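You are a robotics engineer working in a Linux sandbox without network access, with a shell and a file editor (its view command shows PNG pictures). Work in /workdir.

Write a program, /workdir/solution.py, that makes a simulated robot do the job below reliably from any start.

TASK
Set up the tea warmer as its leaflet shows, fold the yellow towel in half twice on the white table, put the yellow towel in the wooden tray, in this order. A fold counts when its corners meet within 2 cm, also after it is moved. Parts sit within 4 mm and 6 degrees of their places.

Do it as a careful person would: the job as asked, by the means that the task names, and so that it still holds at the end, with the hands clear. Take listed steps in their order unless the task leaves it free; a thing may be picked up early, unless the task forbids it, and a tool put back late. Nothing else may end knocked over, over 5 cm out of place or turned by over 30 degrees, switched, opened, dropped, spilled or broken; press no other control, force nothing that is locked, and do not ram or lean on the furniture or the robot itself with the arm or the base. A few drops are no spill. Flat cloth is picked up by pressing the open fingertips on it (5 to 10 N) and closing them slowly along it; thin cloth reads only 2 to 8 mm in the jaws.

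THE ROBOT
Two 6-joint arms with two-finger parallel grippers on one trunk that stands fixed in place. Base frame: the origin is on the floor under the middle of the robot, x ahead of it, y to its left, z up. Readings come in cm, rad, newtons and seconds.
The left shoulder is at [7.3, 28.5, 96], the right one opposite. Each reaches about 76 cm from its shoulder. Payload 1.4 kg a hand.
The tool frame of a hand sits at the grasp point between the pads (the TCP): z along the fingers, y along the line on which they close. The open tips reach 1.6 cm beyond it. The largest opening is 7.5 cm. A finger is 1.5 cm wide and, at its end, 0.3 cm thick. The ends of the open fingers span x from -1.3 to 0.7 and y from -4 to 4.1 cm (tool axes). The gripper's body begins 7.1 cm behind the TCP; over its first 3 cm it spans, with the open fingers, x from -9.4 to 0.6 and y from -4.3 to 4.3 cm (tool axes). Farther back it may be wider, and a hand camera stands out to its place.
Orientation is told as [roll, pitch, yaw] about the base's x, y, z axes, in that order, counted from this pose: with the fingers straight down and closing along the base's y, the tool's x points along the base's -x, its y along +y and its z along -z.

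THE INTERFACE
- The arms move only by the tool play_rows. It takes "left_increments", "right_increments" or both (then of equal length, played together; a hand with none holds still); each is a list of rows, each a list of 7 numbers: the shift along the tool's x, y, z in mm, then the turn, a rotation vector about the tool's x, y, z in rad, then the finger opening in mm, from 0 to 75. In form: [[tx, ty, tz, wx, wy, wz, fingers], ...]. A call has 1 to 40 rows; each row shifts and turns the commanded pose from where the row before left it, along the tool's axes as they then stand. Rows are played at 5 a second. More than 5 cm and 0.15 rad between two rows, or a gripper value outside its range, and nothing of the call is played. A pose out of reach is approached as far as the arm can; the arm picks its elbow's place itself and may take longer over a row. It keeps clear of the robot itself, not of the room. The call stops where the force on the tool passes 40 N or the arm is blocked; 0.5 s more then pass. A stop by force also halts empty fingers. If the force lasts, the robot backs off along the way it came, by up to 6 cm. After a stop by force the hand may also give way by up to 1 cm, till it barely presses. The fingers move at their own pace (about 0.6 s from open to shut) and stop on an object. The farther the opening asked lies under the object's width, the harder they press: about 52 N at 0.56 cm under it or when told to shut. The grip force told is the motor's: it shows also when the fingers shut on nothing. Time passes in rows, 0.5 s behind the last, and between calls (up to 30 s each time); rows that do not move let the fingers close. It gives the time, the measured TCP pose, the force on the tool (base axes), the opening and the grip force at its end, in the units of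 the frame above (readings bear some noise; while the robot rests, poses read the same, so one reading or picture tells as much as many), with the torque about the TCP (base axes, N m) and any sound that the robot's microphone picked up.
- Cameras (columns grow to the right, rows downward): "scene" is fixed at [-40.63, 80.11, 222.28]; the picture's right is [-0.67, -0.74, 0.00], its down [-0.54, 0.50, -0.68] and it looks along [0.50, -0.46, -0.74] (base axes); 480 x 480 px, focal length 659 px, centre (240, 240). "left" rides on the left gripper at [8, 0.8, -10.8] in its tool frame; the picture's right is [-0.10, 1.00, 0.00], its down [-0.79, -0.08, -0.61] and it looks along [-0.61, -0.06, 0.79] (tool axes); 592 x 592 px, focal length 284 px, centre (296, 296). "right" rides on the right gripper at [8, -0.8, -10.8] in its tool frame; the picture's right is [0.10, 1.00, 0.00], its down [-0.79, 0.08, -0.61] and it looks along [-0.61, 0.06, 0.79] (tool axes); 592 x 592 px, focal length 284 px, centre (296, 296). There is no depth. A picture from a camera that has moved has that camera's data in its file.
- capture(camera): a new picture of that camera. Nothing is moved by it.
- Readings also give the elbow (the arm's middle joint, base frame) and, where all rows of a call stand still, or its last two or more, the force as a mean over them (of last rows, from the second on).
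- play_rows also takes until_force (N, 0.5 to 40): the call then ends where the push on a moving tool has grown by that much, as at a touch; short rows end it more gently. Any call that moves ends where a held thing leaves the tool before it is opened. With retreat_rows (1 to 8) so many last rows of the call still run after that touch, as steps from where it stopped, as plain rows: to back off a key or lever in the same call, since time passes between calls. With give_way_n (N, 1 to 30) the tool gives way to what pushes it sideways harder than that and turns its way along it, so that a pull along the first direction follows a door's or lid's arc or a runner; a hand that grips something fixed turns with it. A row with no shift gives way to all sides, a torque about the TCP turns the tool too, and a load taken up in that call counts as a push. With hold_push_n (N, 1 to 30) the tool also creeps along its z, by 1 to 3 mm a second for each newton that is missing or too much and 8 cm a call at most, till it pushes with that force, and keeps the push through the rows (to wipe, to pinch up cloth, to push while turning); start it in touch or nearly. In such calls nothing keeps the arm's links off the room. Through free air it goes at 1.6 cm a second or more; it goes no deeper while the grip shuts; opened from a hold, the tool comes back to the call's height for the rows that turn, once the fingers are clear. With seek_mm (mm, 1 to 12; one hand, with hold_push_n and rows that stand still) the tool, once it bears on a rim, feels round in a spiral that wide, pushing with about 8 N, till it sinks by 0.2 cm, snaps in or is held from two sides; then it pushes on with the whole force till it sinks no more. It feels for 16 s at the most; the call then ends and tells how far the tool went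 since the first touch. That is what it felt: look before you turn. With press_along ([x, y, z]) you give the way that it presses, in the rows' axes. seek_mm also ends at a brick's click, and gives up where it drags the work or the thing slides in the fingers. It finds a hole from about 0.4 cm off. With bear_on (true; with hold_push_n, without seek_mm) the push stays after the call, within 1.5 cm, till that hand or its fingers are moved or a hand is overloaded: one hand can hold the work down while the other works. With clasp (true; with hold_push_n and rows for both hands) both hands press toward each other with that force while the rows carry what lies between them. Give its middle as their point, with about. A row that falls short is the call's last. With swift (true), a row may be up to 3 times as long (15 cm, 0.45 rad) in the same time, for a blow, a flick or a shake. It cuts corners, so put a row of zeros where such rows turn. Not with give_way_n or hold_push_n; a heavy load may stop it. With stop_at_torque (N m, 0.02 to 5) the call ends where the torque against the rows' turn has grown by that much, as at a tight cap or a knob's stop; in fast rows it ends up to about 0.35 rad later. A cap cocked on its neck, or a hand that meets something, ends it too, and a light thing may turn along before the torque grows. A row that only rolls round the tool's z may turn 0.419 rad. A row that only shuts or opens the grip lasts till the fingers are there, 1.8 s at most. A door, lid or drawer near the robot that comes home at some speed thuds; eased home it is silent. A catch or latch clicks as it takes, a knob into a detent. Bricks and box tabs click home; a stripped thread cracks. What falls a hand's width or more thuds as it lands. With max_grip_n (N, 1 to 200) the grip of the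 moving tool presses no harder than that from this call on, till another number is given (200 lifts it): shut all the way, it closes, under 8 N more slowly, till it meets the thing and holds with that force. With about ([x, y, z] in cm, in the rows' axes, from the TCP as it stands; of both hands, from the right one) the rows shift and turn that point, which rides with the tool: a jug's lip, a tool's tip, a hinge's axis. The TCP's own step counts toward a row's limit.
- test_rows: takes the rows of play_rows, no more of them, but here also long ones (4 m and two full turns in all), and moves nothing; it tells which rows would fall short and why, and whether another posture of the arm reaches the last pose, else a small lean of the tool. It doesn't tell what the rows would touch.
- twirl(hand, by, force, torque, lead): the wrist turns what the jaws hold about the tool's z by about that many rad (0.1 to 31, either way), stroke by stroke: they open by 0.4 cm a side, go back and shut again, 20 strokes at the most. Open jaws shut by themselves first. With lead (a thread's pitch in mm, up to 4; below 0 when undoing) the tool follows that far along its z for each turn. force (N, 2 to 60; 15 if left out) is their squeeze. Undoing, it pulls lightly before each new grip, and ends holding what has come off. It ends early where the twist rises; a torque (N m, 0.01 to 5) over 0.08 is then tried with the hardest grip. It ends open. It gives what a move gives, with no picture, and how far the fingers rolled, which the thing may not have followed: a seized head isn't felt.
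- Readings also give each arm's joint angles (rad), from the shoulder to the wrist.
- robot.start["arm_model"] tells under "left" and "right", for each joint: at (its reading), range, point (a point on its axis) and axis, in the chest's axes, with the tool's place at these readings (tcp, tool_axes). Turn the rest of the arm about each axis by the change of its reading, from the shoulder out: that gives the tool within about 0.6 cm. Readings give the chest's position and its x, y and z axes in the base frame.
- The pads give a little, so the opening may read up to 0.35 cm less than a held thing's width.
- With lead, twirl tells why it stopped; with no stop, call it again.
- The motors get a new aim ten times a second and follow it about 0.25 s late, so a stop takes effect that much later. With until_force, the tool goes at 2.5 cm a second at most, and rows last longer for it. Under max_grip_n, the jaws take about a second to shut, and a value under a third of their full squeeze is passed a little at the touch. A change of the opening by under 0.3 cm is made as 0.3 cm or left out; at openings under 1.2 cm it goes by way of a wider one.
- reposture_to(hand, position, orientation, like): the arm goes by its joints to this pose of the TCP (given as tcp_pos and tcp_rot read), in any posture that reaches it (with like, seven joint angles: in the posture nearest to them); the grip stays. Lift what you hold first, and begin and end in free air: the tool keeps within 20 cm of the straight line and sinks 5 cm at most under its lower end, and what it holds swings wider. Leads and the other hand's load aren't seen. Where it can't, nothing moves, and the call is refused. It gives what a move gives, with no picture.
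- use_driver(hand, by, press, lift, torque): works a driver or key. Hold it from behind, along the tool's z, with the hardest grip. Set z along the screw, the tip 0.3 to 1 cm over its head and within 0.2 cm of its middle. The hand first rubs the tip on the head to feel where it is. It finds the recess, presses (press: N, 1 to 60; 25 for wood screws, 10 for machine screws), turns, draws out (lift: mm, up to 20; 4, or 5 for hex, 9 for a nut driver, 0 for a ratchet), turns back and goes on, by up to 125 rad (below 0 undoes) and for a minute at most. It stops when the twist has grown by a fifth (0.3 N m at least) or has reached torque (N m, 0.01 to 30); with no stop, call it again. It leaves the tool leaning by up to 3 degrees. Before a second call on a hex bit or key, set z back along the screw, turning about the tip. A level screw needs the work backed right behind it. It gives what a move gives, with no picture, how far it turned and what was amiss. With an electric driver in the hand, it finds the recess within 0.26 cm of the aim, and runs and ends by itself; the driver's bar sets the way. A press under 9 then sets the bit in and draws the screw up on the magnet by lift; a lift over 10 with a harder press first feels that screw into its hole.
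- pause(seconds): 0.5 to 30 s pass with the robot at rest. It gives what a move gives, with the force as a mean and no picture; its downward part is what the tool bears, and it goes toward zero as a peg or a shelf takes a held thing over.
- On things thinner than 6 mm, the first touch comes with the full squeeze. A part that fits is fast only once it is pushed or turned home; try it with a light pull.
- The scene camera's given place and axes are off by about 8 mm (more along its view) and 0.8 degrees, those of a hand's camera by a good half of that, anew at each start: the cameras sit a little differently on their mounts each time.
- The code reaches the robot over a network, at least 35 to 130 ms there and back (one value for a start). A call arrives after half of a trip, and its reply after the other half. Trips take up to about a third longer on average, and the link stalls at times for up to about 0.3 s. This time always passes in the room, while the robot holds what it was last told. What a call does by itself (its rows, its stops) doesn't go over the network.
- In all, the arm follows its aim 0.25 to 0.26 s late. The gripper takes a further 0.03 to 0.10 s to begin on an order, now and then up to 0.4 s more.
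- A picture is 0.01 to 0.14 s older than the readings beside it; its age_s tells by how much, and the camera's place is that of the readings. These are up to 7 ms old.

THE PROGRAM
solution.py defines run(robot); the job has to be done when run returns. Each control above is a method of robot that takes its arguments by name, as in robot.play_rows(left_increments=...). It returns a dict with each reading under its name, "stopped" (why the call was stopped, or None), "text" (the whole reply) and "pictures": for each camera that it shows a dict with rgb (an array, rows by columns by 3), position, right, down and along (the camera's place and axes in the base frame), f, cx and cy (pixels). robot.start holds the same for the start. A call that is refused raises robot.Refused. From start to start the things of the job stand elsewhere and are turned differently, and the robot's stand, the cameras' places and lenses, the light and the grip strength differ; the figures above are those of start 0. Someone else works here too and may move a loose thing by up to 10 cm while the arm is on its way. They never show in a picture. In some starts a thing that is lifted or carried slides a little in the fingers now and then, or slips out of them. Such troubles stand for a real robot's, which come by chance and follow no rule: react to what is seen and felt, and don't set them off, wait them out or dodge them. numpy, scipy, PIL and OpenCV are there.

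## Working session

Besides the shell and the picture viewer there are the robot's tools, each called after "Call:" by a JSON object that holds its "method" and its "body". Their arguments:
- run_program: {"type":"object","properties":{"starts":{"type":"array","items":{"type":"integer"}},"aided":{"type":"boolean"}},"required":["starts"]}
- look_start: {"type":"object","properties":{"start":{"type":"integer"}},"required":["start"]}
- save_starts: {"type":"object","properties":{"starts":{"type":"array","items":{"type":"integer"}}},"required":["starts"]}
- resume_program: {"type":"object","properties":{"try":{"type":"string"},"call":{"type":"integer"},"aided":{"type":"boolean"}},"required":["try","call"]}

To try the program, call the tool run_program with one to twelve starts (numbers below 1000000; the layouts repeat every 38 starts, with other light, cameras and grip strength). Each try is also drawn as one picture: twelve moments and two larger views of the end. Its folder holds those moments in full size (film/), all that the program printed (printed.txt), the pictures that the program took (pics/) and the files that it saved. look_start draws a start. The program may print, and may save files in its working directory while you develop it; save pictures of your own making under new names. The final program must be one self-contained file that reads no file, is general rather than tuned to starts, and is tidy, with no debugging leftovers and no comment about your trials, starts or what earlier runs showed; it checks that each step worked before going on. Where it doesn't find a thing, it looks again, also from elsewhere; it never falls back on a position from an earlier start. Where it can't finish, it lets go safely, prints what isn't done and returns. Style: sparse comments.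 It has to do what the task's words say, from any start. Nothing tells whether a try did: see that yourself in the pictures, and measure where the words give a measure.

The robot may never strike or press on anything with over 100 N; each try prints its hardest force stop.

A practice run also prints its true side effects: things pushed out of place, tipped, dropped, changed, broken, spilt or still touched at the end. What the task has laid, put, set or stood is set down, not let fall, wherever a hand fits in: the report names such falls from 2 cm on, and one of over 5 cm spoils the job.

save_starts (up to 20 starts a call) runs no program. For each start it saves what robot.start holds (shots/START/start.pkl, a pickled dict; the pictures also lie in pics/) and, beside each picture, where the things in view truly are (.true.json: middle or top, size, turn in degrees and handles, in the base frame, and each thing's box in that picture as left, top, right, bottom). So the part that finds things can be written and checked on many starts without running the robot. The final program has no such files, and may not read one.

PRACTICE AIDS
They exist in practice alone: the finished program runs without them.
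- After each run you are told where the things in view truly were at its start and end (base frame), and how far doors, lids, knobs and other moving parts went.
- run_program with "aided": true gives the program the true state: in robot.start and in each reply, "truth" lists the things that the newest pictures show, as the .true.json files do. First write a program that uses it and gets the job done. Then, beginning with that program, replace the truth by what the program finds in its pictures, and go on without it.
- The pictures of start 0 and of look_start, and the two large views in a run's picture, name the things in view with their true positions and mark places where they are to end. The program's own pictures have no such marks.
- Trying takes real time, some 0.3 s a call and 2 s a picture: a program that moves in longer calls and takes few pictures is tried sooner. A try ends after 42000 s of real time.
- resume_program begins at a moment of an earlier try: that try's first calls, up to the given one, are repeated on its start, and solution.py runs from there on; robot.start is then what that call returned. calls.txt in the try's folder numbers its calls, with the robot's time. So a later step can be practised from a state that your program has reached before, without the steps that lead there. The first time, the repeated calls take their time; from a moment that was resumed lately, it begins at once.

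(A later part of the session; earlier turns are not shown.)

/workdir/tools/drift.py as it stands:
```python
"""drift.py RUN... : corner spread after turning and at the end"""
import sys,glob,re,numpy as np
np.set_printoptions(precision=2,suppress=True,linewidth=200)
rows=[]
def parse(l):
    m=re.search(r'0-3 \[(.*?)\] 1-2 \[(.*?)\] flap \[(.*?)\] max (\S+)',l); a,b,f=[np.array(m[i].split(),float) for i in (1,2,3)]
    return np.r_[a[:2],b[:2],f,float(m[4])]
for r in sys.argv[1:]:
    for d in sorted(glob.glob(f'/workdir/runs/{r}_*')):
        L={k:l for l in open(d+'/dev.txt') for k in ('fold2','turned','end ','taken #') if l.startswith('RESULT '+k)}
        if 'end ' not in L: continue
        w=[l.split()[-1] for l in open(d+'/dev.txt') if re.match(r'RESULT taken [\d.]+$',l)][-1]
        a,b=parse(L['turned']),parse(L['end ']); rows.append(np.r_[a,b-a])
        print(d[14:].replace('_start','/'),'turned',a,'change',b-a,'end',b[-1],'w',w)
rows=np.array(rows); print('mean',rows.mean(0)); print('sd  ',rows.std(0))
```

Call:
{"method": "run_program", "body": {"starts": [123,135,129,111,138,141,144,147,150,153,156,159], "aided": true}}

```text
start 123: the program ran to its end; ended at 539 s after 375 calls; force stops 0; side effects: none; picture: runs/103_start123/film.png
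truly, at the start (base frame, cm): green tea warmer middle [49.0, -29.5, 76.5], turned -45.0 degrees; tealight middle [36.0, -32.2, 74.8], turned -97.0 degrees; cross grate middle [34.1, -46.3, 74.6], turned -30.0 degrees; green teapot middle [46.8, -52.1, 78.4], turned -175.0 degrees; ginger piece middle [30.3, -34.1, 74.8], turned -99.0 degrees; steel infuser middle [48.4, -40.7, 77.0], turned -88.0 degrees; blooming tea ball middle [33.8, -24.3, 76.0], turned -101.0 degrees; green teapot lid middle [34.3, -64.6, 75.9], turned -113.0 degrees; yellow towel middle [46.5, -2.1, 74.1], its own corners [[30.4, 16.2, 74.2], [31.6, -20.0, 74.3], [61.7, -19.9, 74.1], [60.5, 16.4, 74.1]], 100% lying open; white table top [51.5, -13.0, 74.0], turned -90.0 degrees; towel tray top [47.6, 27.6, 74.5], turned 0.0 degrees; little dish middle [33.8, -24.3, 74.6], turned -101.0 degrees; wooden tray middle [47.6, 27.6, 75.2], turned 0.0 degrees; teapot leaflet middle [68.9, -43.0, 85.4], turned -90.0 degrees
truly, at the end (base frame, cm): green tea warmer middle [49.0, -29.5, 76.5], turned -45.0 degrees; tealight middle [49.1, -29.5, 75.4], turned -98.0 degrees; cross grate middle [49.0, -29.5, 78.8], turned -45.0 degrees; green teapot middle [49.0, -29.5, 83.8], turned -134.0 degrees; green teapot lid middle [49.1, -29.4, 89.6], turned -93.0 degrees; yellow towel middle [46.8, 28.3, 75.0], its own corners [[37.6, 21.5, 75.2], [38.3, 21.7, 74.6], [37.6, 22.0, 74.7], [37.8, 22.2, 75.0]], 26% lying open; white table top [51.5, -13.0, 74.0], turned -90.0 degrees; towel tray top [47.6, 27.8, 74.5], turned -1.0 degrees; little dish middle [33.8, -24.3, 74.6], turned -101.0 degrees; wooden tray middle [47.6, 27.8, 75.2], turned -1.0 degrees; teapot leaflet middle [68.9, -43.0, 85.4],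 turned -90.0 degrees

start 135: the program ran to its end; ended at 581 s after 404 calls; force stops 0; side effects: none; picture: runs/103_start135/film.png
truly, at the start (base frame, cm): green tea warmer middle [44.0, -34.5, 76.5], turned -45.0 degrees; tealight middle [30.9, -38.8, 74.8], turned -85.0 degrees; cross grate middle [28.5, -45.0, 74.6], turned -45.0 degrees; green teapot middle [43.1, -58.6, 78.4], turned 177.0 degrees; ginger piece middle [23.2, -43.4, 74.8], turned -89.0 degrees; steel infuser middle [43.0, -45.5, 77.0], turned -90.0 degrees; blooming tea ball middle [26.4, -30.9, 76.0], turned -97.0 degrees; green teapot lid middle [22.2, -63.9, 75.9], turned -162.0 degrees; yellow towel middle [41.5, -7.1, 74.1], its own corners [[25.4, 11.2, 74.2], [26.6, -25.0, 74.3], [56.7, -24.9, 74.1], [55.5, 11.4, 74.1]], 100% lying open; white table top [46.5, -18.0, 74.0], turned -90.0 degrees; towel tray top [40.1, 22.3, 74.5], turned -1.0 degrees; little dish middle [26.4, -30.9, 74.6], turned -97.0 degrees; wooden tray middle [40.1, 22.3, 75.2], turned -1.0 degrees; teapot leaflet middle [63.9, -48.0, 85.4], turned -90.0 degrees
truly, at the end (base frame, cm): green tea warmer middle [44.0, -34.5, 76.5], turned -45.0 degrees; tealight middle [44.0, -34.5, 75.4], turned -36.0 degrees; cross grate middle [43.9, -34.5, 78.8], turned -45.0 degrees; green teapot middle [43.9, -34.5, 83.8], turned -136.0 degrees; green teapot lid middle [43.9, -34.4, 89.6], turned -132.0 degrees; yellow towel middle [41.2, 22.7, 74.9], its own corners [[32.4, 15.7, 75.3], [32.2, 16.2, 74.6], [31.5, 16.4, 74.7], [32.5, 16.6, 75.0]], 27% lying open; white table top [46.5, -18.0, 74.0], turned -90.0 degrees; towel tray top [40.1, 22.3, 74.5], turned -1.0 degrees; little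 dish middle [26.4, -30.9, 74.6], turned -97.0 degrees; wooden tray middle [40.1, 22.3, 75.2], turned -1.0 degrees; teapot leaflet middle [63.9, -48.0, 85.4], turned -90.0 degrees

start 129: the program ran to its end; ended at 518 s after 374 calls; force stops 0; side effects: none; picture: runs/103_start129/film.png
truly, at the start (base frame, cm): green tea warmer middle [49.0, -19.5, 76.5], turned -45.0 degrees; tealight middle [35.9, -26.2, 74.8], turned -98.0 degrees; cross grate middle [33.7, -31.7, 74.6], turned -54.0 degrees; green teapot middle [48.0, -44.7, 78.4], turned 178.0 degrees; ginger piece middle [55.6, -35.0, 74.8], turned -117.0 degrees; steel infuser middle [48.7, -31.8, 77.0], turned -93.0 degrees; blooming tea ball middle [31.9, -14.3, 76.0], turned -79.0 degrees; green teapot lid middle [31.0, -49.7, 75.9], turned -86.0 degrees; yellow towel middle [46.5, 7.9, 74.1], its own corners [[30.4, 26.2, 74.2], [31.6, -10.0, 74.3], [61.7, -9.9, 74.1], [60.5, 26.4, 74.1]], 100% lying open; towel tray top [45.9, 38.3, 74.5], turned -2.0 degrees; little dish middle [31.9, -14.3, 74.6], turned -79.0 degrees; wooden tray middle [45.9, 38.3, 75.2], turned -2.0 degrees; teapot leaflet middle [68.0, -30.7, 85.4], turned -90.0 degrees
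truly, at the end (base frame, cm): green tea warmer middle [49.0, -19.5, 76.5], turned -45.0 degrees; tealight middle [49.0, -19.5, 75.4], turned -19.0 degrees; cross grate middle [48.9, -19.5, 78.8], turned -45.0 degrees; green teapot middle [48.8, -19.7, 83.8], turned -134.0 degrees; green teapot lid middle [48.9, -19.5, 89.6], turned -65.0 degrees; yellow towel middle [46.0, 38.6, 75.0], its own corners [[37.4, 31.2, 75.3], [37.9, 31.4, 74.6], [37.0, 31.7, 74.8], [37.7, 32.0, 75.0]], 26% lying open; white table top [51.5, -3.0, 74.0], turned -90.0 degrees; towel tray top [46.0, 38.3, 74.5], turned -2.0 degrees; wooden tray middle [46.0, 38.3, 75.2], turned -2.0 degrees; little dish middle [31.9, -14.3, 74.6], turned -79.0 degrees; lower tree half middle [40.5, -71.1, 78.7], turned -90.0 degrees; gingerbread fence middle [35.5, -75.5, 76.9], turned -90.0 degrees; gingerbread roof middle [26.5, -75.5, 75.2], turned 0.0 degrees; teapot leaflet middle [68.0, -30.7, 85.4], turned -90.0 degrees; gingerbread wall middle [45.5, -75.5, 78.4], turned -90.0 degrees

start 111: the program ran to its end; ended at 513 s after 380 calls; force stops 0; side effects: none; picture: runs/103_start111/film.png
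truly, at the start (base frame, cm): green tea warmer middle [54.0, -24.5, 76.5], turned -45.0 degrees; tealight middle [41.3, -26.9, 74.8], turned -91.0 degrees; cross grate middle [38.3, -36.2, 74.6], turned -37.0 degrees; green teapot middle [53.9, -47.0, 78.4], turned 180.0 degrees; ginger piece middle [35.2, -51.6, 74.8], turned -122.0 degrees; steel infuser middle [55.6, -36.3, 77.0], turned -86.0 degrees; blooming tea ball middle [37.4, -18.9, 76.0], turned -83.0 degrees; green teapot lid middle [50.5, -58.1, 75.9], turned 168.0 degrees; yellow towel middle [51.5, 2.9, 74.1], its own corners [[35.4, 21.2, 74.2], [36.6, -15.0, 74.3], [66.7, -14.9, 74.1], [65.5, 21.4, 74.1]], 100% lying open; white table top [56.5, -8.0, 74.0], turned -90.0 degrees; towel tray top [51.5, 33.5, 74.5], turned 0.0 degrees; little dish middle [37.4, -18.9, 74.6], turned -83.0 degrees; teapot leaflet middle [73.9, -38.0, 85.4], turned -90.0 degrees
truly, at the end (base frame, cm): green tea warmer middle [54.0, -24.5, 76.5], turned -45.0 degrees; tealight middle [54.0, -24.4, 75.4], turned -62.0 degrees; cross grate middle [54.0, -24.5, 78.8], turned -45.0 degrees; green teapot middle [53.9, -24.6, 83.8], turned -134.0 degrees; green teapot lid middle [54.0, -24.5, 89.6], turned 178.0 degrees; yellow towel middle [51.0, 34.0, 75.0], its own corners [[43.1, 25.5, 75.3], [43.8, 26.0, 74.6], [42.9, 26.3, 74.8], [43.2, 26.4, 75.0]], 26% lying open; white table top [56.5, -8.0, 74.0], turned -90.0 degrees; towel tray top [51.5, 33.5, 74.5], turned 0.0 degrees; little dish middle [37.4, -18.9, 74.6], turned -83.0 degrees; wooden tray middle [51.5, 33.5, 75.2], turned 0.0 degrees

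start 138: the program ran to its end; ended at 637 s after 484 calls; force stops 0; side effects: none; picture: runs/103_start138/film.png
truly, at the start (base frame, cm): green tea warmer middle [54.0, -24.5, 76.5], turned -45.0 degrees; tealight middle [40.3, -31.9, 74.8], turned -88.0 degrees; cross grate middle [38.0, -37.1, 74.6], turned -47.0 degrees; green teapot middle [52.9, -51.2, 78.4], turned -175.0 degrees; ginger piece middle [46.3, -40.3, 74.8], turned -57.0 degrees; steel infuser middle [58.0, -35.8, 77.0], turned -92.0 degrees; blooming tea ball middle [38.8, -18.8, 76.0], turned -90.0 degrees; green teapot lid middle [36.1, -55.4, 75.9], turned 52.0 degrees; yellow towel middle [51.5, 2.9, 74.1], its own corners [[35.4, 21.2, 74.2], [36.6, -15.0, 74.3], [66.7, -14.9, 74.1], [65.5, 21.4, 74.1]], 100% lying open; white table top [56.5, -8.0, 74.0], turned -90.0 degrees; towel tray top [53.1, 32.9, 74.5], turned -2.0 degrees; little dish middle [38.8, -18.8, 74.6], turned -90.0 degrees; gingerbread roof middle [31.5, -80.5, 75.2], turned 0.0 degrees; lower tree half middle [45.5, -76.1, 78.7], turned -90.0 degrees; gingerbread fence middle [40.5, -80.5, 76.9], turned -90.0 degrees; wooden tray middle [53.1, 32.9, 75.2], turned -2.0 degrees
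truly, at the end (base frame, cm): green tea warmer middle [54.0, -24.5, 76.5], turned -45.0 degrees; cross grate middle [53.9, -24.5, 78.8], turned -45.0 degrees; green teapot middle [53.8, -24.6, 83.8], turned -135.0 degrees; green teapot lid middle [54.0, -24.3, 89.6], turned 73.0 degrees; yellow towel middle [52.3, 33.0, 75.0], its own corners [[43.6, 25.4, 75.3], [45.3, 24.9, 74.6], [44.6, 24.9, 74.7], [44.3, 25.5, 75.0]], 27% lying open; white table top [56.5, -8.0, 74.0], turned -90.0 degrees; towel tray top [53.1, 33.0, 74.5], turned -2.0 degrees; little dish middle [38.8, -18.8, 74.6], turned -90.0 degrees; wooden tray middle [53.1, 33.0, 75.2], turned -2.0 degrees

start 141: the program ran to its end; ended at 516 s after 384 calls; force stops 0; side effects: none; picture: runs/103_start141/film.png
truly, at the start (base frame, cm): green tea warmer middle [49.0, -19.5, 76.5], turned -45.0 degrees; tealight middle [36.9, -22.6, 74.8], turned -83.0 degrees; cross grate middle [32.0, -32.7, 74.6], turned -44.0 degrees; green teapot middle [48.9, -42.0, 78.4], turned 180.0 degrees; ginger piece middle [37.0, -16.4, 74.8], turned -102.0 degrees; steel infuser middle [48.5, -31.3, 77.0], turned -97.0 degrees; blooming tea ball middle [30.8, -15.3, 76.0], turned -84.0 degrees; green teapot lid middle [32.8, -49.8, 75.9], turned 138.0 degrees; yellow towel middle [46.5, 7.9, 74.1], its own corners [[30.4, 26.2, 74.2], [31.6, -10.0, 74.3], [61.7, -9.9, 74.1], [60.5, 26.4, 74.1]], 100% lying open; white table top [51.5, -3.0, 74.0], turned -90.0 degrees; towel tray top [43.4, 37.8, 74.5], turned 0.0 degrees; lower tree half middle [40.5, -71.1, 78.7], turned -90.0 degrees; little dish middle [30.8, -15.3, 74.6], turned -84.0 degrees; gingerbread roof middle [26.5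, -75.5, 75.2], turned 0.0 degrees; gingerbread fence middle [35.5, -75.5, 76.9], turned -90.0 degrees; wooden tray middle [43.4, 37.8, 75.2], turned 0.0 degrees
truly, at the end (base frame, cm): green tea warmer middle [49.0, -19.5, 76.5], turned -45.0 degrees; tealight middle [49.0, -19.5, 75.4], turned -84.0 degrees; cross grate middle [48.9, -19.5, 78.8], turned -45.0 degrees; green teapot middle [48.8, -19.5, 83.8], turned -134.0 degrees; green teapot lid middle [49.1, -19.6, 89.6], turned 167.0 degrees; yellow towel middle [42.1, 37.7, 75.0], its own corners [[34.1, 29.6, 75.3], [34.8, 29.9, 74.6], [34.1, 30.0, 74.7], [34.4, 29.4, 75.0]], 27% lying open; white table top [51.5, -3.0, 74.0], turned -90.0 degrees; towel tray top [43.4, 37.6, 74.5], turned 1.0 degrees; wooden tray middle [43.4, 37.6, 75.2], turned 1.0 degrees; little dish middle [30.8, -15.3, 74.6], turned -84.0 degrees; lower tree half middle [40.5, -71.1, 78.7], turned -90.0 degrees; gingerbread fence middle [35.5, -75.5, 76.9], turned -90.0 degrees; gingerbread roof middle [26.5, -75.5, 75.2], turned 0.0 degrees

start 144: the program ran to its end; ended at 498 s after 374 calls; force stops 0; side effects: none; picture: runs/103_start144/film.png
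truly, at the start (base frame, cm): green tea warmer middle [49.0, -19.5, 76.5], turned -45.0 degrees; tealight middle [33.4, -22.6, 74.8], turned -79.0 degrees; cross grate middle [32.4, -33.0, 74.6], turned -41.0 degrees; green teapot middle [47.8, -41.3, 78.4], turned 179.0 degrees; ginger piece middle [28.1, -53.4, 74.8], turned -91.0 degrees; steel infuser middle [48.0, -30.5, 77.0], turned -90.0 degrees; blooming tea ball middle [31.5, -15.1, 76.0], turned -93.0 degrees; green teapot lid middle [36.4, -52.5, 75.9], turned -166.0 degrees; yellow towel middle [46.5, 7.9, 74.1], its own corners [[30.4, 26.2, 74.2], [31.6, -10.0, 74.3], [61.7, -9.9, 74.1], [60.5, 26.4, 74.1]], 100% lying open; white table top [51.5, -3.0, 74.0], turned -90.0 degrees; towel tray top [46.5, 38.5, 74.5], turned 0.0 degrees; little dish middle [31.5, -15.1, 74.6], turned -93.0 degrees; lower tree half middle [40.5, -71.1, 78.7], turned -90.0 degrees; gingerbread roof middle [26.5, -75.5, 75.2], turned 0.0 degrees; gingerbread fence middle [35.5, -75.5, 76.9], turned -90.0 degrees; gingerbread wall middle [45.5, -75.5, 78.4], turned -90.0 degrees
truly, at the end (base frame, cm): green tea warmer middle [49.0, -19.5, 76.5], turned -45.0 degrees; tealight middle [48.9, -19.5, 75.4], turned -80.0 degrees; cross grate middle [48.9, -19.5, 78.8], turned -45.0 degrees; green teapot middle [48.9, -19.6, 83.8], turned -135.0 degrees; green teapot lid middle [49.0, -19.4, 89.6], turned -136.0 degrees; yellow towel middle [46.5, 39.0, 75.0], its own corners [[38.5, 30.9, 75.3], [39.0, 31.5, 74.6], [38.2, 31.5, 74.7], [38.5, 30.7, 75.0]], 27% lying open; white table top [51.5, -3.0, 74.0], turned -90.0 degrees; towel tray top [46.5, 38.5, 74.5], turned 0.0 degrees; wooden tray middle [46.5, 38.5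, 75.2], turned 0.0 degrees; little dish middle [31.5, -15.1, 74.6], turned -93.0 degrees; lower tree half middle [40.5, -71.1, 78.7], turned -90.0 degrees; gingerbread fence middle [35.5, -75.5, 76.9], turned -90.0 degrees; gingerbread roof middle [26.5, -75.5, 75.2], turned 0.0 degrees

start 147: the program ran to its end; ended at 542 s after 419 calls; force stops 0; side effects: none; picture: runs/103_start147/film.png
truly, at the start (base frame, cm): green tea warmer middle [44.0, -19.5, 76.5], turned -45.0 degrees; tealight middle [31.3, -23.0, 74.8], turned -83.0 degrees; cross grate middle [27.5, -31.6, 74.6], turned -39.0 degrees; green teapot middle [43.9, -43.6, 78.4], turned -179.0 degrees; ginger piece middle [28.3, -28.0, 74.8], turned -85.0 degrees; steel infuser middle [47.1, -32.3, 77.0], turned -87.0 degrees; blooming tea ball middle [27.4, -15.0, 76.0], turned -101.0 degrees; green teapot lid middle [28.3, -50.4, 75.9], turned -84.0 degrees; yellow towel middle [41.5, 7.9, 74.1], its own corners [[25.4, 26.2, 74.2], [26.6, -10.0, 74.3], [56.7, -9.9, 74.1], [55.5, 26.4, 74.1]], 100% lying open; white table top [46.5, -3.0, 74.0], turned -90.0 degrees; towel tray top [41.5, 38.5, 74.5], turned 0.0 degrees; little dish middle [27.4, -15.0, 74.6], turned -101.0 degrees; wooden tray middle [41.5, 38.5, 75.2], turned 0.0 degrees; teapot leaflet middle [63.9, -33.0, 85.4], turned -90.0 degrees
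truly, at the end (base frame, cm): green tea warmer middle [44.0, -19.5, 76.5], turned -45.0 degrees; tealight middle [43.9, -19.5, 75.4], turned -123.0 degrees; cross grate middle [44.0, -19.4, 78.8], turned 45.0 degrees; green teapot middle [44.0, -19.6, 83.8], turned -135.0 degrees; green teapot lid middle [44.1, -19.4, 89.6], turned -54.0 degrees; yellow towel middle [43.2, 38.9, 75.0], its own corners [[34.5, 31.2, 75.2], [35.9, 30.9, 74.6], [35.1, 31.0, 74.7], [35.2, 31.7, 75.0]], 26% lying open; white table top [46.5, -3.0, 74.0], turned -90.0 degrees; towel tray top [41.5, 38.3, 74.5], turned 0.0 degrees; wooden tray middle [41.5, 38.3, 75.2], turned 0.0 degrees; little dish middle [27.4, -15.0, 74.6], turned -101.0 degrees; lower tree half middle [35.5, -71.1, 78.7], turned -90.0 degrees; teapot leaflet middle [63.9, -33.0, 85.4], turned -90.0 degrees; gingerbread fence middle [30.5, -75.5, 76.9], turned -90.0 degrees; gingerbread wall middle [40.5, -75.5, 78.4], turned -90.0 degrees; gingerbread roof middle [21.5, -75.5, 75.2], turned 0.0 degrees; biscuit rack middle [38.0, -75.5, 74.8], turned -90.0 degrees

start 150: the program ran to its end; ended at 529 s after 383 calls; force stops 0; side effects: none; picture: runs/103_start150/film.png
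truly, at the start (base frame, cm): green tea warmer middle [49.0, -24.5, 76.5], turned -45.0 degrees; tealight middle [36.9, -28.2, 74.8], turned -84.0 degrees; cross grate middle [32.0, -41.7, 74.6], turned -48.0 degrees; green teapot middle [51.9, -51.5, 78.4], turned 82.0 degrees; ginger piece middle [31.6, -27.0, 74.8], turned -76.0 degrees; steel infuser middle [48.5, -35.6, 77.0], turned -89.0 degrees; blooming tea ball middle [33.2, -20.1, 76.0], turned -82.0 degrees; green teapot lid middle [32.7, -57.7, 75.9], turned -88.0 degrees; yellow towel middle [46.5, 2.9, 74.1], its own corners [[30.4, 21.2, 74.2], [31.6, -15.0, 74.3], [61.7, -14.9, 74.1], [60.5, 21.4, 74.1]], 100% lying open; white table top [51.5, -8.0, 74.0], turned -90.0 degrees; towel tray top [44.3, 32.8, 74.5], turned 2.0 degrees; little dish middle [33.2, -20.1, 74.6], turned -82.0 degrees; lower tree half middle [40.5, -76.1, 78.7], turned -90.0 degrees; gingerbread roof middle [26.5, -80.5, 75.2], turned 0.0 degrees; gingerbread fence middle [35.5, -80.5, 76.9], turned -90.0 degrees; wooden tray middle [44.3, 32.8, 75.2], turned 2.0 degrees
truly, at the end (base frame, cm): green tea warmer middle [49.0, -24.5, 76.5], turned -45.0 degrees; tealight middle [49.0, -24.6, 75.4], turned -84.0 degrees; cross grate middle [49.0, -24.4, 78.8], turned -45.0 degrees; green teapot middle [49.1, -24.5, 83.8], turned -134.0 degrees; green teapot lid middle [49.0, -24.5, 89.6], turned -67.0 degrees; yellow towel middle [43.0, 32.7, 74.9], its own corners [[34.9, 24.5, 75.2], [35.2, 25.4, 74.6], [34.6, 25.5, 74.7], [34.6, 25.5, 75.0]], 27% lying open; white table top [51.5, -8.0, 74.0], turned -90.0 degrees; towel tray top [44.2, 32.8, 74.5], turned 2.0 degrees; wooden tray middle [44.2, 32.8, 75.2], turned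 2.0 degrees; little dish middle [33.2, -20.1, 74.6], turned -82.0 degrees; lower tree half middle [40.5, -76.1, 78.7], turned -90.0 degrees; teapot leaflet middle [68.9, -38.0, 85.4], turned -90.0 degrees

start 153: the program ran to its end; ended at 558 s after 417 calls; force stops 0; side effects: none; picture: runs/103_start153/film.png
truly, at the start (base frame, cm): green tea warmer middle [49.0, -24.5, 76.5], turned -45.0 degrees; tealight middle [37.5, -28.0, 74.8], turned -90.0 degrees; cross grate middle [33.6, -41.2, 74.6], turned -54.0 degrees; green teapot middle [48.4, -49.0, 78.4], turned -174.0 degrees; ginger piece middle [37.0, -22.2, 74.8], turned -85.0 degrees; steel infuser middle [52.2, -36.5, 77.0], turned -101.0 degrees; blooming tea ball middle [30.6, -19.1, 76.0], turned -87.0 degrees; green teapot lid middle [31.6, -55.9, 75.9], turned -101.0 degrees; yellow towel middle [46.5, 2.9, 74.1], its own corners [[30.4, 21.2, 74.2], [31.6, -15.0, 74.3], [61.7, -14.9, 74.1], [60.5, 21.4, 74.1]], 100% lying open; white table top [51.5, -8.0, 74.0], turned -90.0 degrees; towel tray top [45.1, 33.1, 74.5], turned 3.0 degrees; little dish middle [30.6, -19.1, 74.6], turned -87.0 degrees; lower tree half middle [40.5, -76.1, 78.7], turned -90.0 degrees; gingerbread roof middle [26.5, -80.5, 75.2], turned 0.0 degrees; gingerbread fence middle [35.5, -80.5, 76.9], turned -90.0 degrees; wooden tray middle [45.1, 33.1, 75.2], turned 3.0 degrees
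truly, at the end (base frame, cm): green tea warmer middle [49.0, -24.5, 76.5], turned -45.0 degrees; cross grate middle [49.0, -24.5, 78.8], turned -45.0 degrees; green teapot middle [48.8, -24.6, 83.8], turned -135.0 degrees; green teapot lid middle [49.0, -24.3, 89.6], turned -81.0 degrees; yellow towel middle [43.7, 33.6, 75.0], its own corners [[34.7, 26.8, 75.3], [36.8, 25.0, 74.6], [36.1, 25.2, 74.7], [35.5, 26.5, 75.0]], 27% lying open; white table top [51.5, -8.0, 74.0], turned -90.0 degrees; towel tray top [45.1, 32.9, 74.5], turned 3.0 degrees; wooden tray middle [45.1, 32.9, 75.2], turned 3.0 degrees; little dish middle [30.6, -19.1, 74.6], turned -87.0 degrees; lower tree half middle [40.5, -76.1, 78.7], turned -90.0 degrees

start 156: the program ran to its end; ended at 531 s after 394 calls; force stops 0; side effects: none; picture: runs/103_start156/film.png
truly, at the start (base frame, cm): green tea warmer middle [54.0, -14.5, 76.5], turned -45.0 degrees; tealight middle [41.6, -17.5, 74.8], turned -96.0 degrees; cross grate middle [37.8, -30.6, 74.6], turned -51.0 degrees; green teapot middle [53.9, -37.0, 78.4], turned 180.0 degrees; ginger piece middle [36.6, -18.6, 74.8], turned -87.0 degrees; steel infuser middle [56.0, -26.6, 77.0], turned -89.0 degrees; blooming tea ball middle [38.9, -8.6, 76.0], turned -93.0 degrees; green teapot lid middle [37.6, -45.8, 75.9], turned -163.0 degrees; yellow towel middle [51.5, 12.9, 74.1], its own corners [[35.4, 31.2, 74.2], [36.6, -5.0, 74.3], [66.7, -4.9, 74.1], [65.5, 31.4, 74.1]], 100% lying open; white table top [56.5, 2.0, 74.0], turned -90.0 degrees; towel tray top [54.6, 43.7, 74.5], turned -1.0 degrees; gingerbread roof middle [31.5, -70.5, 75.2], turned 0.0 degrees; lower tree half middle [45.5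, -66.1, 78.7], turned -90.0 degrees; gingerbread fence middle [40.5, -70.5, 76.9], turned -90.0 degrees; little dish middle [38.9, -8.6, 74.6], turned -93.0 degrees; gingerbread wall middle [50.5, -70.5, 78.4], turned -90.0 degrees
truly, at the end (base frame, cm): green tea warmer middle [54.0, -14.5, 76.5], turned -45.0 degrees; tealight middle [54.0, -14.5, 75.4], turned -97.0 degrees; cross grate middle [54.2, -14.5, 78.8], turned -45.0 degrees; green teapot middle [53.9, -14.5, 83.8], turned -136.0 degrees; green teapot lid middle [54.2, -14.4, 89.6], turned -144.0 degrees; yellow towel middle [55.4, 44.4, 75.0], its own corners [[48.2, 35.5, 75.3], [48.9, 35.5, 74.6], [48.3, 35.6, 74.8], [48.6, 36.2, 75.0]], 26% lying open; white table top [56.5, 2.0, 74.0], turned -90.0 degrees; towel tray top [54.6, 43.6, 74.5], turned -1.0 degrees; wooden tray middle [54.6, 43.6, 75.2], turned -1.0 degrees; lower tree half middle [45.5, -66.1, 78.7], turned -90.0 degrees; gingerbread roof middle [31.5, -70.5, 75.2], turned 0.0 degrees; gingerbread fence middle [40.5, -70.5, 76.9], turned -90.0 degrees; little dish middle [38.9, -8.6, 74.6], turned -93.0 degrees; gingerbread wall middle [50.5, -70.5, 78.4], turned -90.0 degrees; biscuit rack middle [48.0, -70.5, 74.8], turned -90.0 degrees; pointed tree half middle [45.5, -74.9, 79.0], turned -90.0 degrees

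start 159: the program ran to its end; ended at 619 s after 477 calls; force stops 0; side effects: none; picture: runs/103_start159/film.png
truly, at the start (base frame, cm): green tea warmer middle [54.0, -29.5, 76.5], turned -45.0 degrees; tealight middle [40.4, -34.7, 74.8], turned -84.0 degrees; cross grate middle [37.4, -41.7, 74.6], turned -49.0 degrees; green teapot middle [53.9, -52.0, 78.4], turned 180.0 degrees; ginger piece middle [41.1, -42.0, 74.8], turned -104.0 degrees; steel infuser middle [53.3, -40.9, 77.0], turned -92.0 degrees; blooming tea ball middle [36.7, -24.9, 76.0], turned -88.0 degrees; green teapot lid middle [52.3, -63.1, 75.9], turned 96.0 degrees; yellow towel middle [51.5, -2.1, 74.1], its own corners [[35.4, 16.2, 74.2], [36.6, -20.0, 74.3], [66.7, -19.9, 74.1], [65.5, 16.4, 74.1]], 100% lying open; white table top [56.5, -13.0, 74.0], turned -90.0 degrees; towel tray top [46.8, 27.5, 74.5], turned 0.0 degrees; little dish middle [36.7, -24.9, 74.6], turned -88.0 degrees; wooden tray middle [46.8, 27.5, 75.2], turned 0.0 degrees; gingerbread roof middle [31.5, -85.5, 75.2], turned 0.0 degrees; lower tree half middle [45.5, -81.1, 78.7], turned -90.0 degrees; gingerbread fence middle [40.5, -85.5, 76.9], turned -90.0 degrees
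truly, at the end (base frame, cm): green tea warmer middle [54.0, -29.5, 76.5], turned -45.0 degrees; tealight middle [53.9, -29.6, 75.4], turned -44.0 degrees; cross grate middle [53.9, -29.6, 78.8], turned -45.0 degrees; green teapot middle [53.6, -29.1, 83.8], turned -139.0 degrees; green teapot lid middle [53.7, -29.1, 89.6], turned 116.0 degrees; yellow towel middle [48.3, 28.2, 75.0], its own corners [[39.5, 21.0, 75.3], [40.3, 21.0, 74.6], [39.4, 21.2, 74.7], [39.5, 22.0, 75.0]], 26% lying open; white table top [56.5, -13.0, 74.0], turned -90.0 degrees; towel tray top [46.8, 27.4, 74.5], turned 0.0 degrees; little dish middle [36.7, -24.9, 74.6], turned -88.0 degrees; wooden tray middle [46.8, 27.4, 75.2], turned 0.0 degrees
```

```bash
cd /workdir; cat > tools/brief.sh <<'EOF'
#!/bin/sh
cd /workdir
for d in runs/$1_*; do echo "${d#runs/}: $(grep -E '^RESULT (fold2|end )' $d/dev.txt | sed 's/.*max \([0-9.]*\).*/\1/' | tr '\n' ' ') $(grep -E '^RESULT ! |^!|SLIPPED|LOST|Failed:|Error' $d/dev.txt | sed 's/^RESULT //; s/\[.*//; s/  */ /g' | uniq -c | sed 's/  */ /g' | head -8 | tr '\n' ';')"; done
EOF
tools/brief.sh 103; python tools/seats.py 103 | cut -c1-30,100-170; python tools/drift.py 103
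```

```text
103_start111: 1.2 1.1  
103_start123: 1.1 0.9  
103_start129: 1.0 1.0   1 LOST warmer ;
103_start135: 1.2 1.3   28 LOST infuser ;
103_start138: 1.7 1.9   2 SLIPPED teapot ;
103_start141: 0.9 1.0  
103_start144: 1.2 1.0  
103_start147: 1.7 1.6   1 LOST grate ;
103_start150: 1.0 1.2  
103_start153: 1.4 2.9  
103_start156: 0.9 1.0  
103_start159: 1.3 1.3  
103_start111 pot  0.00  0.00 | T2  0.10  0.00 |lid dn -0.02 -0.02 pl  0.01 -0.03 T  0.00  0.00
103_start123 pot  0.10  0.10 | T2  0.10  0.00 |lid dn  0.01  0.04 pl  0.06  0.07 T  0.10  0.10
103_start129 pot -0.10 -0.10 | T2 -0.10  0.00 |lid dn -0.16 -0.01 pl -0.02  0.07 T -0.10  0.00
103_start135 pot  0.00  0.10 | T2  0.00  0.00 |lid dn -0.14  0.11 pl -0.05  0.10 T -0.10  0.10
103_start138 pot -0.10  0.00 | T2  0.10  0.10 |lid dn -0.00  0.14 pl  0.05  0.17 T  0.00  0.20
103_start141 pot -0.10  0.10 | T2  0.00  0.00 |lid dn  0.07 -0.15 pl  0.06 -0.10 T  0.10 -0.10
103_start144 pot  0.00  0.00 | T2  0.00 -0.10 |lid dn -0.02  0.04 pl  0.05  0.08 T  0.00  0.10
103_start147 pot  0.10  0.00 | T2  0.30  0.00 |lid dn -0.10 -0.01 pl -0.09  0.04 T  0.10  0.10
103_start150 pot  0.20  0.10 | T2  0.10  0.00 |lid dn -0.01 -0.01 pl  0.05  0.02 T  0.00  0.00
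103_start153 pot -0.10  0.00 | T2  0.00  0.00 |lid dn  0.05  0.14 pl  0.07  0.19 T  0.00  0.20
103_start156 pot  0.00  0.10 | T2  0.20  0.00 |lid dn  0.18  0.03 pl  0.31  0.17 T  0.20  0.10
103_start159 pot -0.30  0.50 | T2 -0.20  0.40 |lid dn -0.02  0.12 pl -0.02  0.10 T -0.30  0.40
mean        pot -0.02  0.07 |iT2  0.05  0.03 |lid dn -0.01  0.04 pl  0.04  0.07 T  0.00  0.10
103/111 turned [-0.4  -0.1   0.8  -0.2  -0.3  -0.35  1.2 ] change [ 0.3  -0.8   0.1  -0.1   0.1   0.15 -0.1 ] end 1.1 w 0.33
103/123 turned [-0.4   0.1   0.6   0.   -0.3  -0.05  1.1 ] change [ 0.2  -0.8   0.1  -0.3   0.05  0.05 -0.2 ] end 0.9 w 0.3
103/129 turned [-0.6   0.1   0.7  -0.1  -0.05  0.1   1.  ] change [ 0.3  -0.9   0.2  -0.2   0.15 -0.05  0.  ] end 1.0 w 0.78
103/135 turned [-0.5  -0.1   0.6  -0.1   0.45 -0.1   1.1 ] change [ 0.4  -0.8   0.1  -0.1   0.15 -0.05  0.2 ] end 1.3 w 0.28
103/138 turned [-0.8   0.4   0.6   0.1  -0.8   0.15  1.7 ] change [ 0.1 -0.5  0.1 -0.1 -0.2  0.4  0.2] end 1.9 w 0.29
103/141 turned [-0.2   0.    0.6  -0.1  -0.1  -0.55  1.  ] change [-0.1  0.2  0.1  0.  -0.1  0.1  0. ] end 1.0 w 0.24
103/144 turned [-0.2   0.1   0.7   0.1  -0.25 -0.6   1.2 ] change [ 0.2   0.1   0.1  -0.1   0.15 -0.1  -0.2 ] end 1.0 w 0.26
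103/147 turned [-1.2   0.4   0.7   0.3  -0.65  0.55  1.8 ] change [ 0.5  -0.9   0.1  -0.4   0.   -0.05 -0.2 ] end 1.6 w 0.27
103/150 turned [ 0.  -0.1  0.6  0.1 -0.4 -0.4  1.1] change [ 0.3  -0.9   0.   -0.2   0.25 -0.05  0.1 ] end 1.2 w 0.23
103/153 turned [-0.6  -0.1   0.5  -0.1  -0.85  0.2   1.6 ] change [-0.2   0.4   0.2  -0.1  -0.5   1.35  1.3 ] end 2.9 w 0.28
103/156 turned [-0.6   0.1   0.5   0.2  -0.05  0.15  0.9 ] change [ 0.2  -0.8   0.1  -0.3  -0.15  0.15  0.1 ] end 1.0 w 0.32
103/159 turned [-0.2  -0.3   1.    0.   -0.5   0.45  1.3 ] change [ 0.2  -0.7  -0.1  -0.2   0.15 -0.05  0.  ] end 1.3 w 0.23
mean [-0.48  0.04  0.66  0.02 -0.32 -0.04  1.25  0.2  -0.53  0.09 -0.18  0.    0.15  0.1 ]
sd   [0.31 0.2  0.13 0.14 0.35 0.36 0.28 0.19 0.46 0.08 0.11 0.2  0.38 0.39]
```

```bash
cd /workdir && ls && wc -l src/*.py && ls runs | tail -15 && cat tools/brief.sh && cat tools/drift.py
```

```text
__pycache__
dev
pics
runs
shots
solution.py
src
start0
tools
view
   235 src/a_core.py
   181 src/b_shapes.py
   428 src/c_vision.py
   167 src/d_motion.py
   383 src/e_tea.py
   104 src/f_cloth.py
   642 src/g_towel.py
    22 src/h_run.py
  2162 total
102_start129
102_start132
102_start135
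103_start111
103_start123
103_start129
103_start135
103_start138
103_start141
103_start144
103_start147
103_start150
103_start153
103_start156
103_start159
#!/bin/sh
cd /workdir
for d in runs/$1_*; do echo "${d#runs/}: $(grep -E '^RESULT (fold2|end )' $d/dev.txt | sed 's/.*max \([0-9.]*\).*/\1/' | tr '\n' ' ') $(grep -E '^RESULT ! |^!|SLIPPED|LOST|Failed:|Error' $d/dev.txt | sed 's/^RESULT //; s/\[.*//; s/  */ /g' | uniq -c | sed 's/  */ /g' | head -8 | tr '\n' ';')"; done
"""drift.py RUN... : corner spread after turning and at the end"""
import sys,glob,re,numpy as np
np.set_printoptions(precision=2,suppress=True,linewidth=200)
rows=[]
def parse(l):
    m=re.search(r'0-3 \[(.*?)\] 1-2 \[(.*?)\] flap \[(.*?)\] max (\S+)',l); a,b,f=[np.array(m[i].split(),float) for i in (1,2,3)]
    return np.r_[a[:2],b[:2],f,float(m[4])]
for r in sys.argv[1:]:
    for d in sorted(glob.glob(f'/workdir/runs/{r}_*')):
        L={k:l for l in open(d+'/dev.txt') for k in ('fold2','turned','end ','taken #') if l.startswith('RESULT '+k)}
        if 'end ' not in L: continue
        w=[l.split()[-1] for l in open(d+'/dev.txt') if re.match(r'RESULT taken [\d.]+$',l)][-1]
        a,b=parse(L['turned']),parse(L['end ']); rows.append(np.r_[a,b-a])
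        print(d[14:].replace('_start','/'),'turned',a,'change',b-a,'end',b[-1],'w',w)
rows=np.array(rows); print('mean',rows.mean(0)); print('sd  ',rows.std(0))
```

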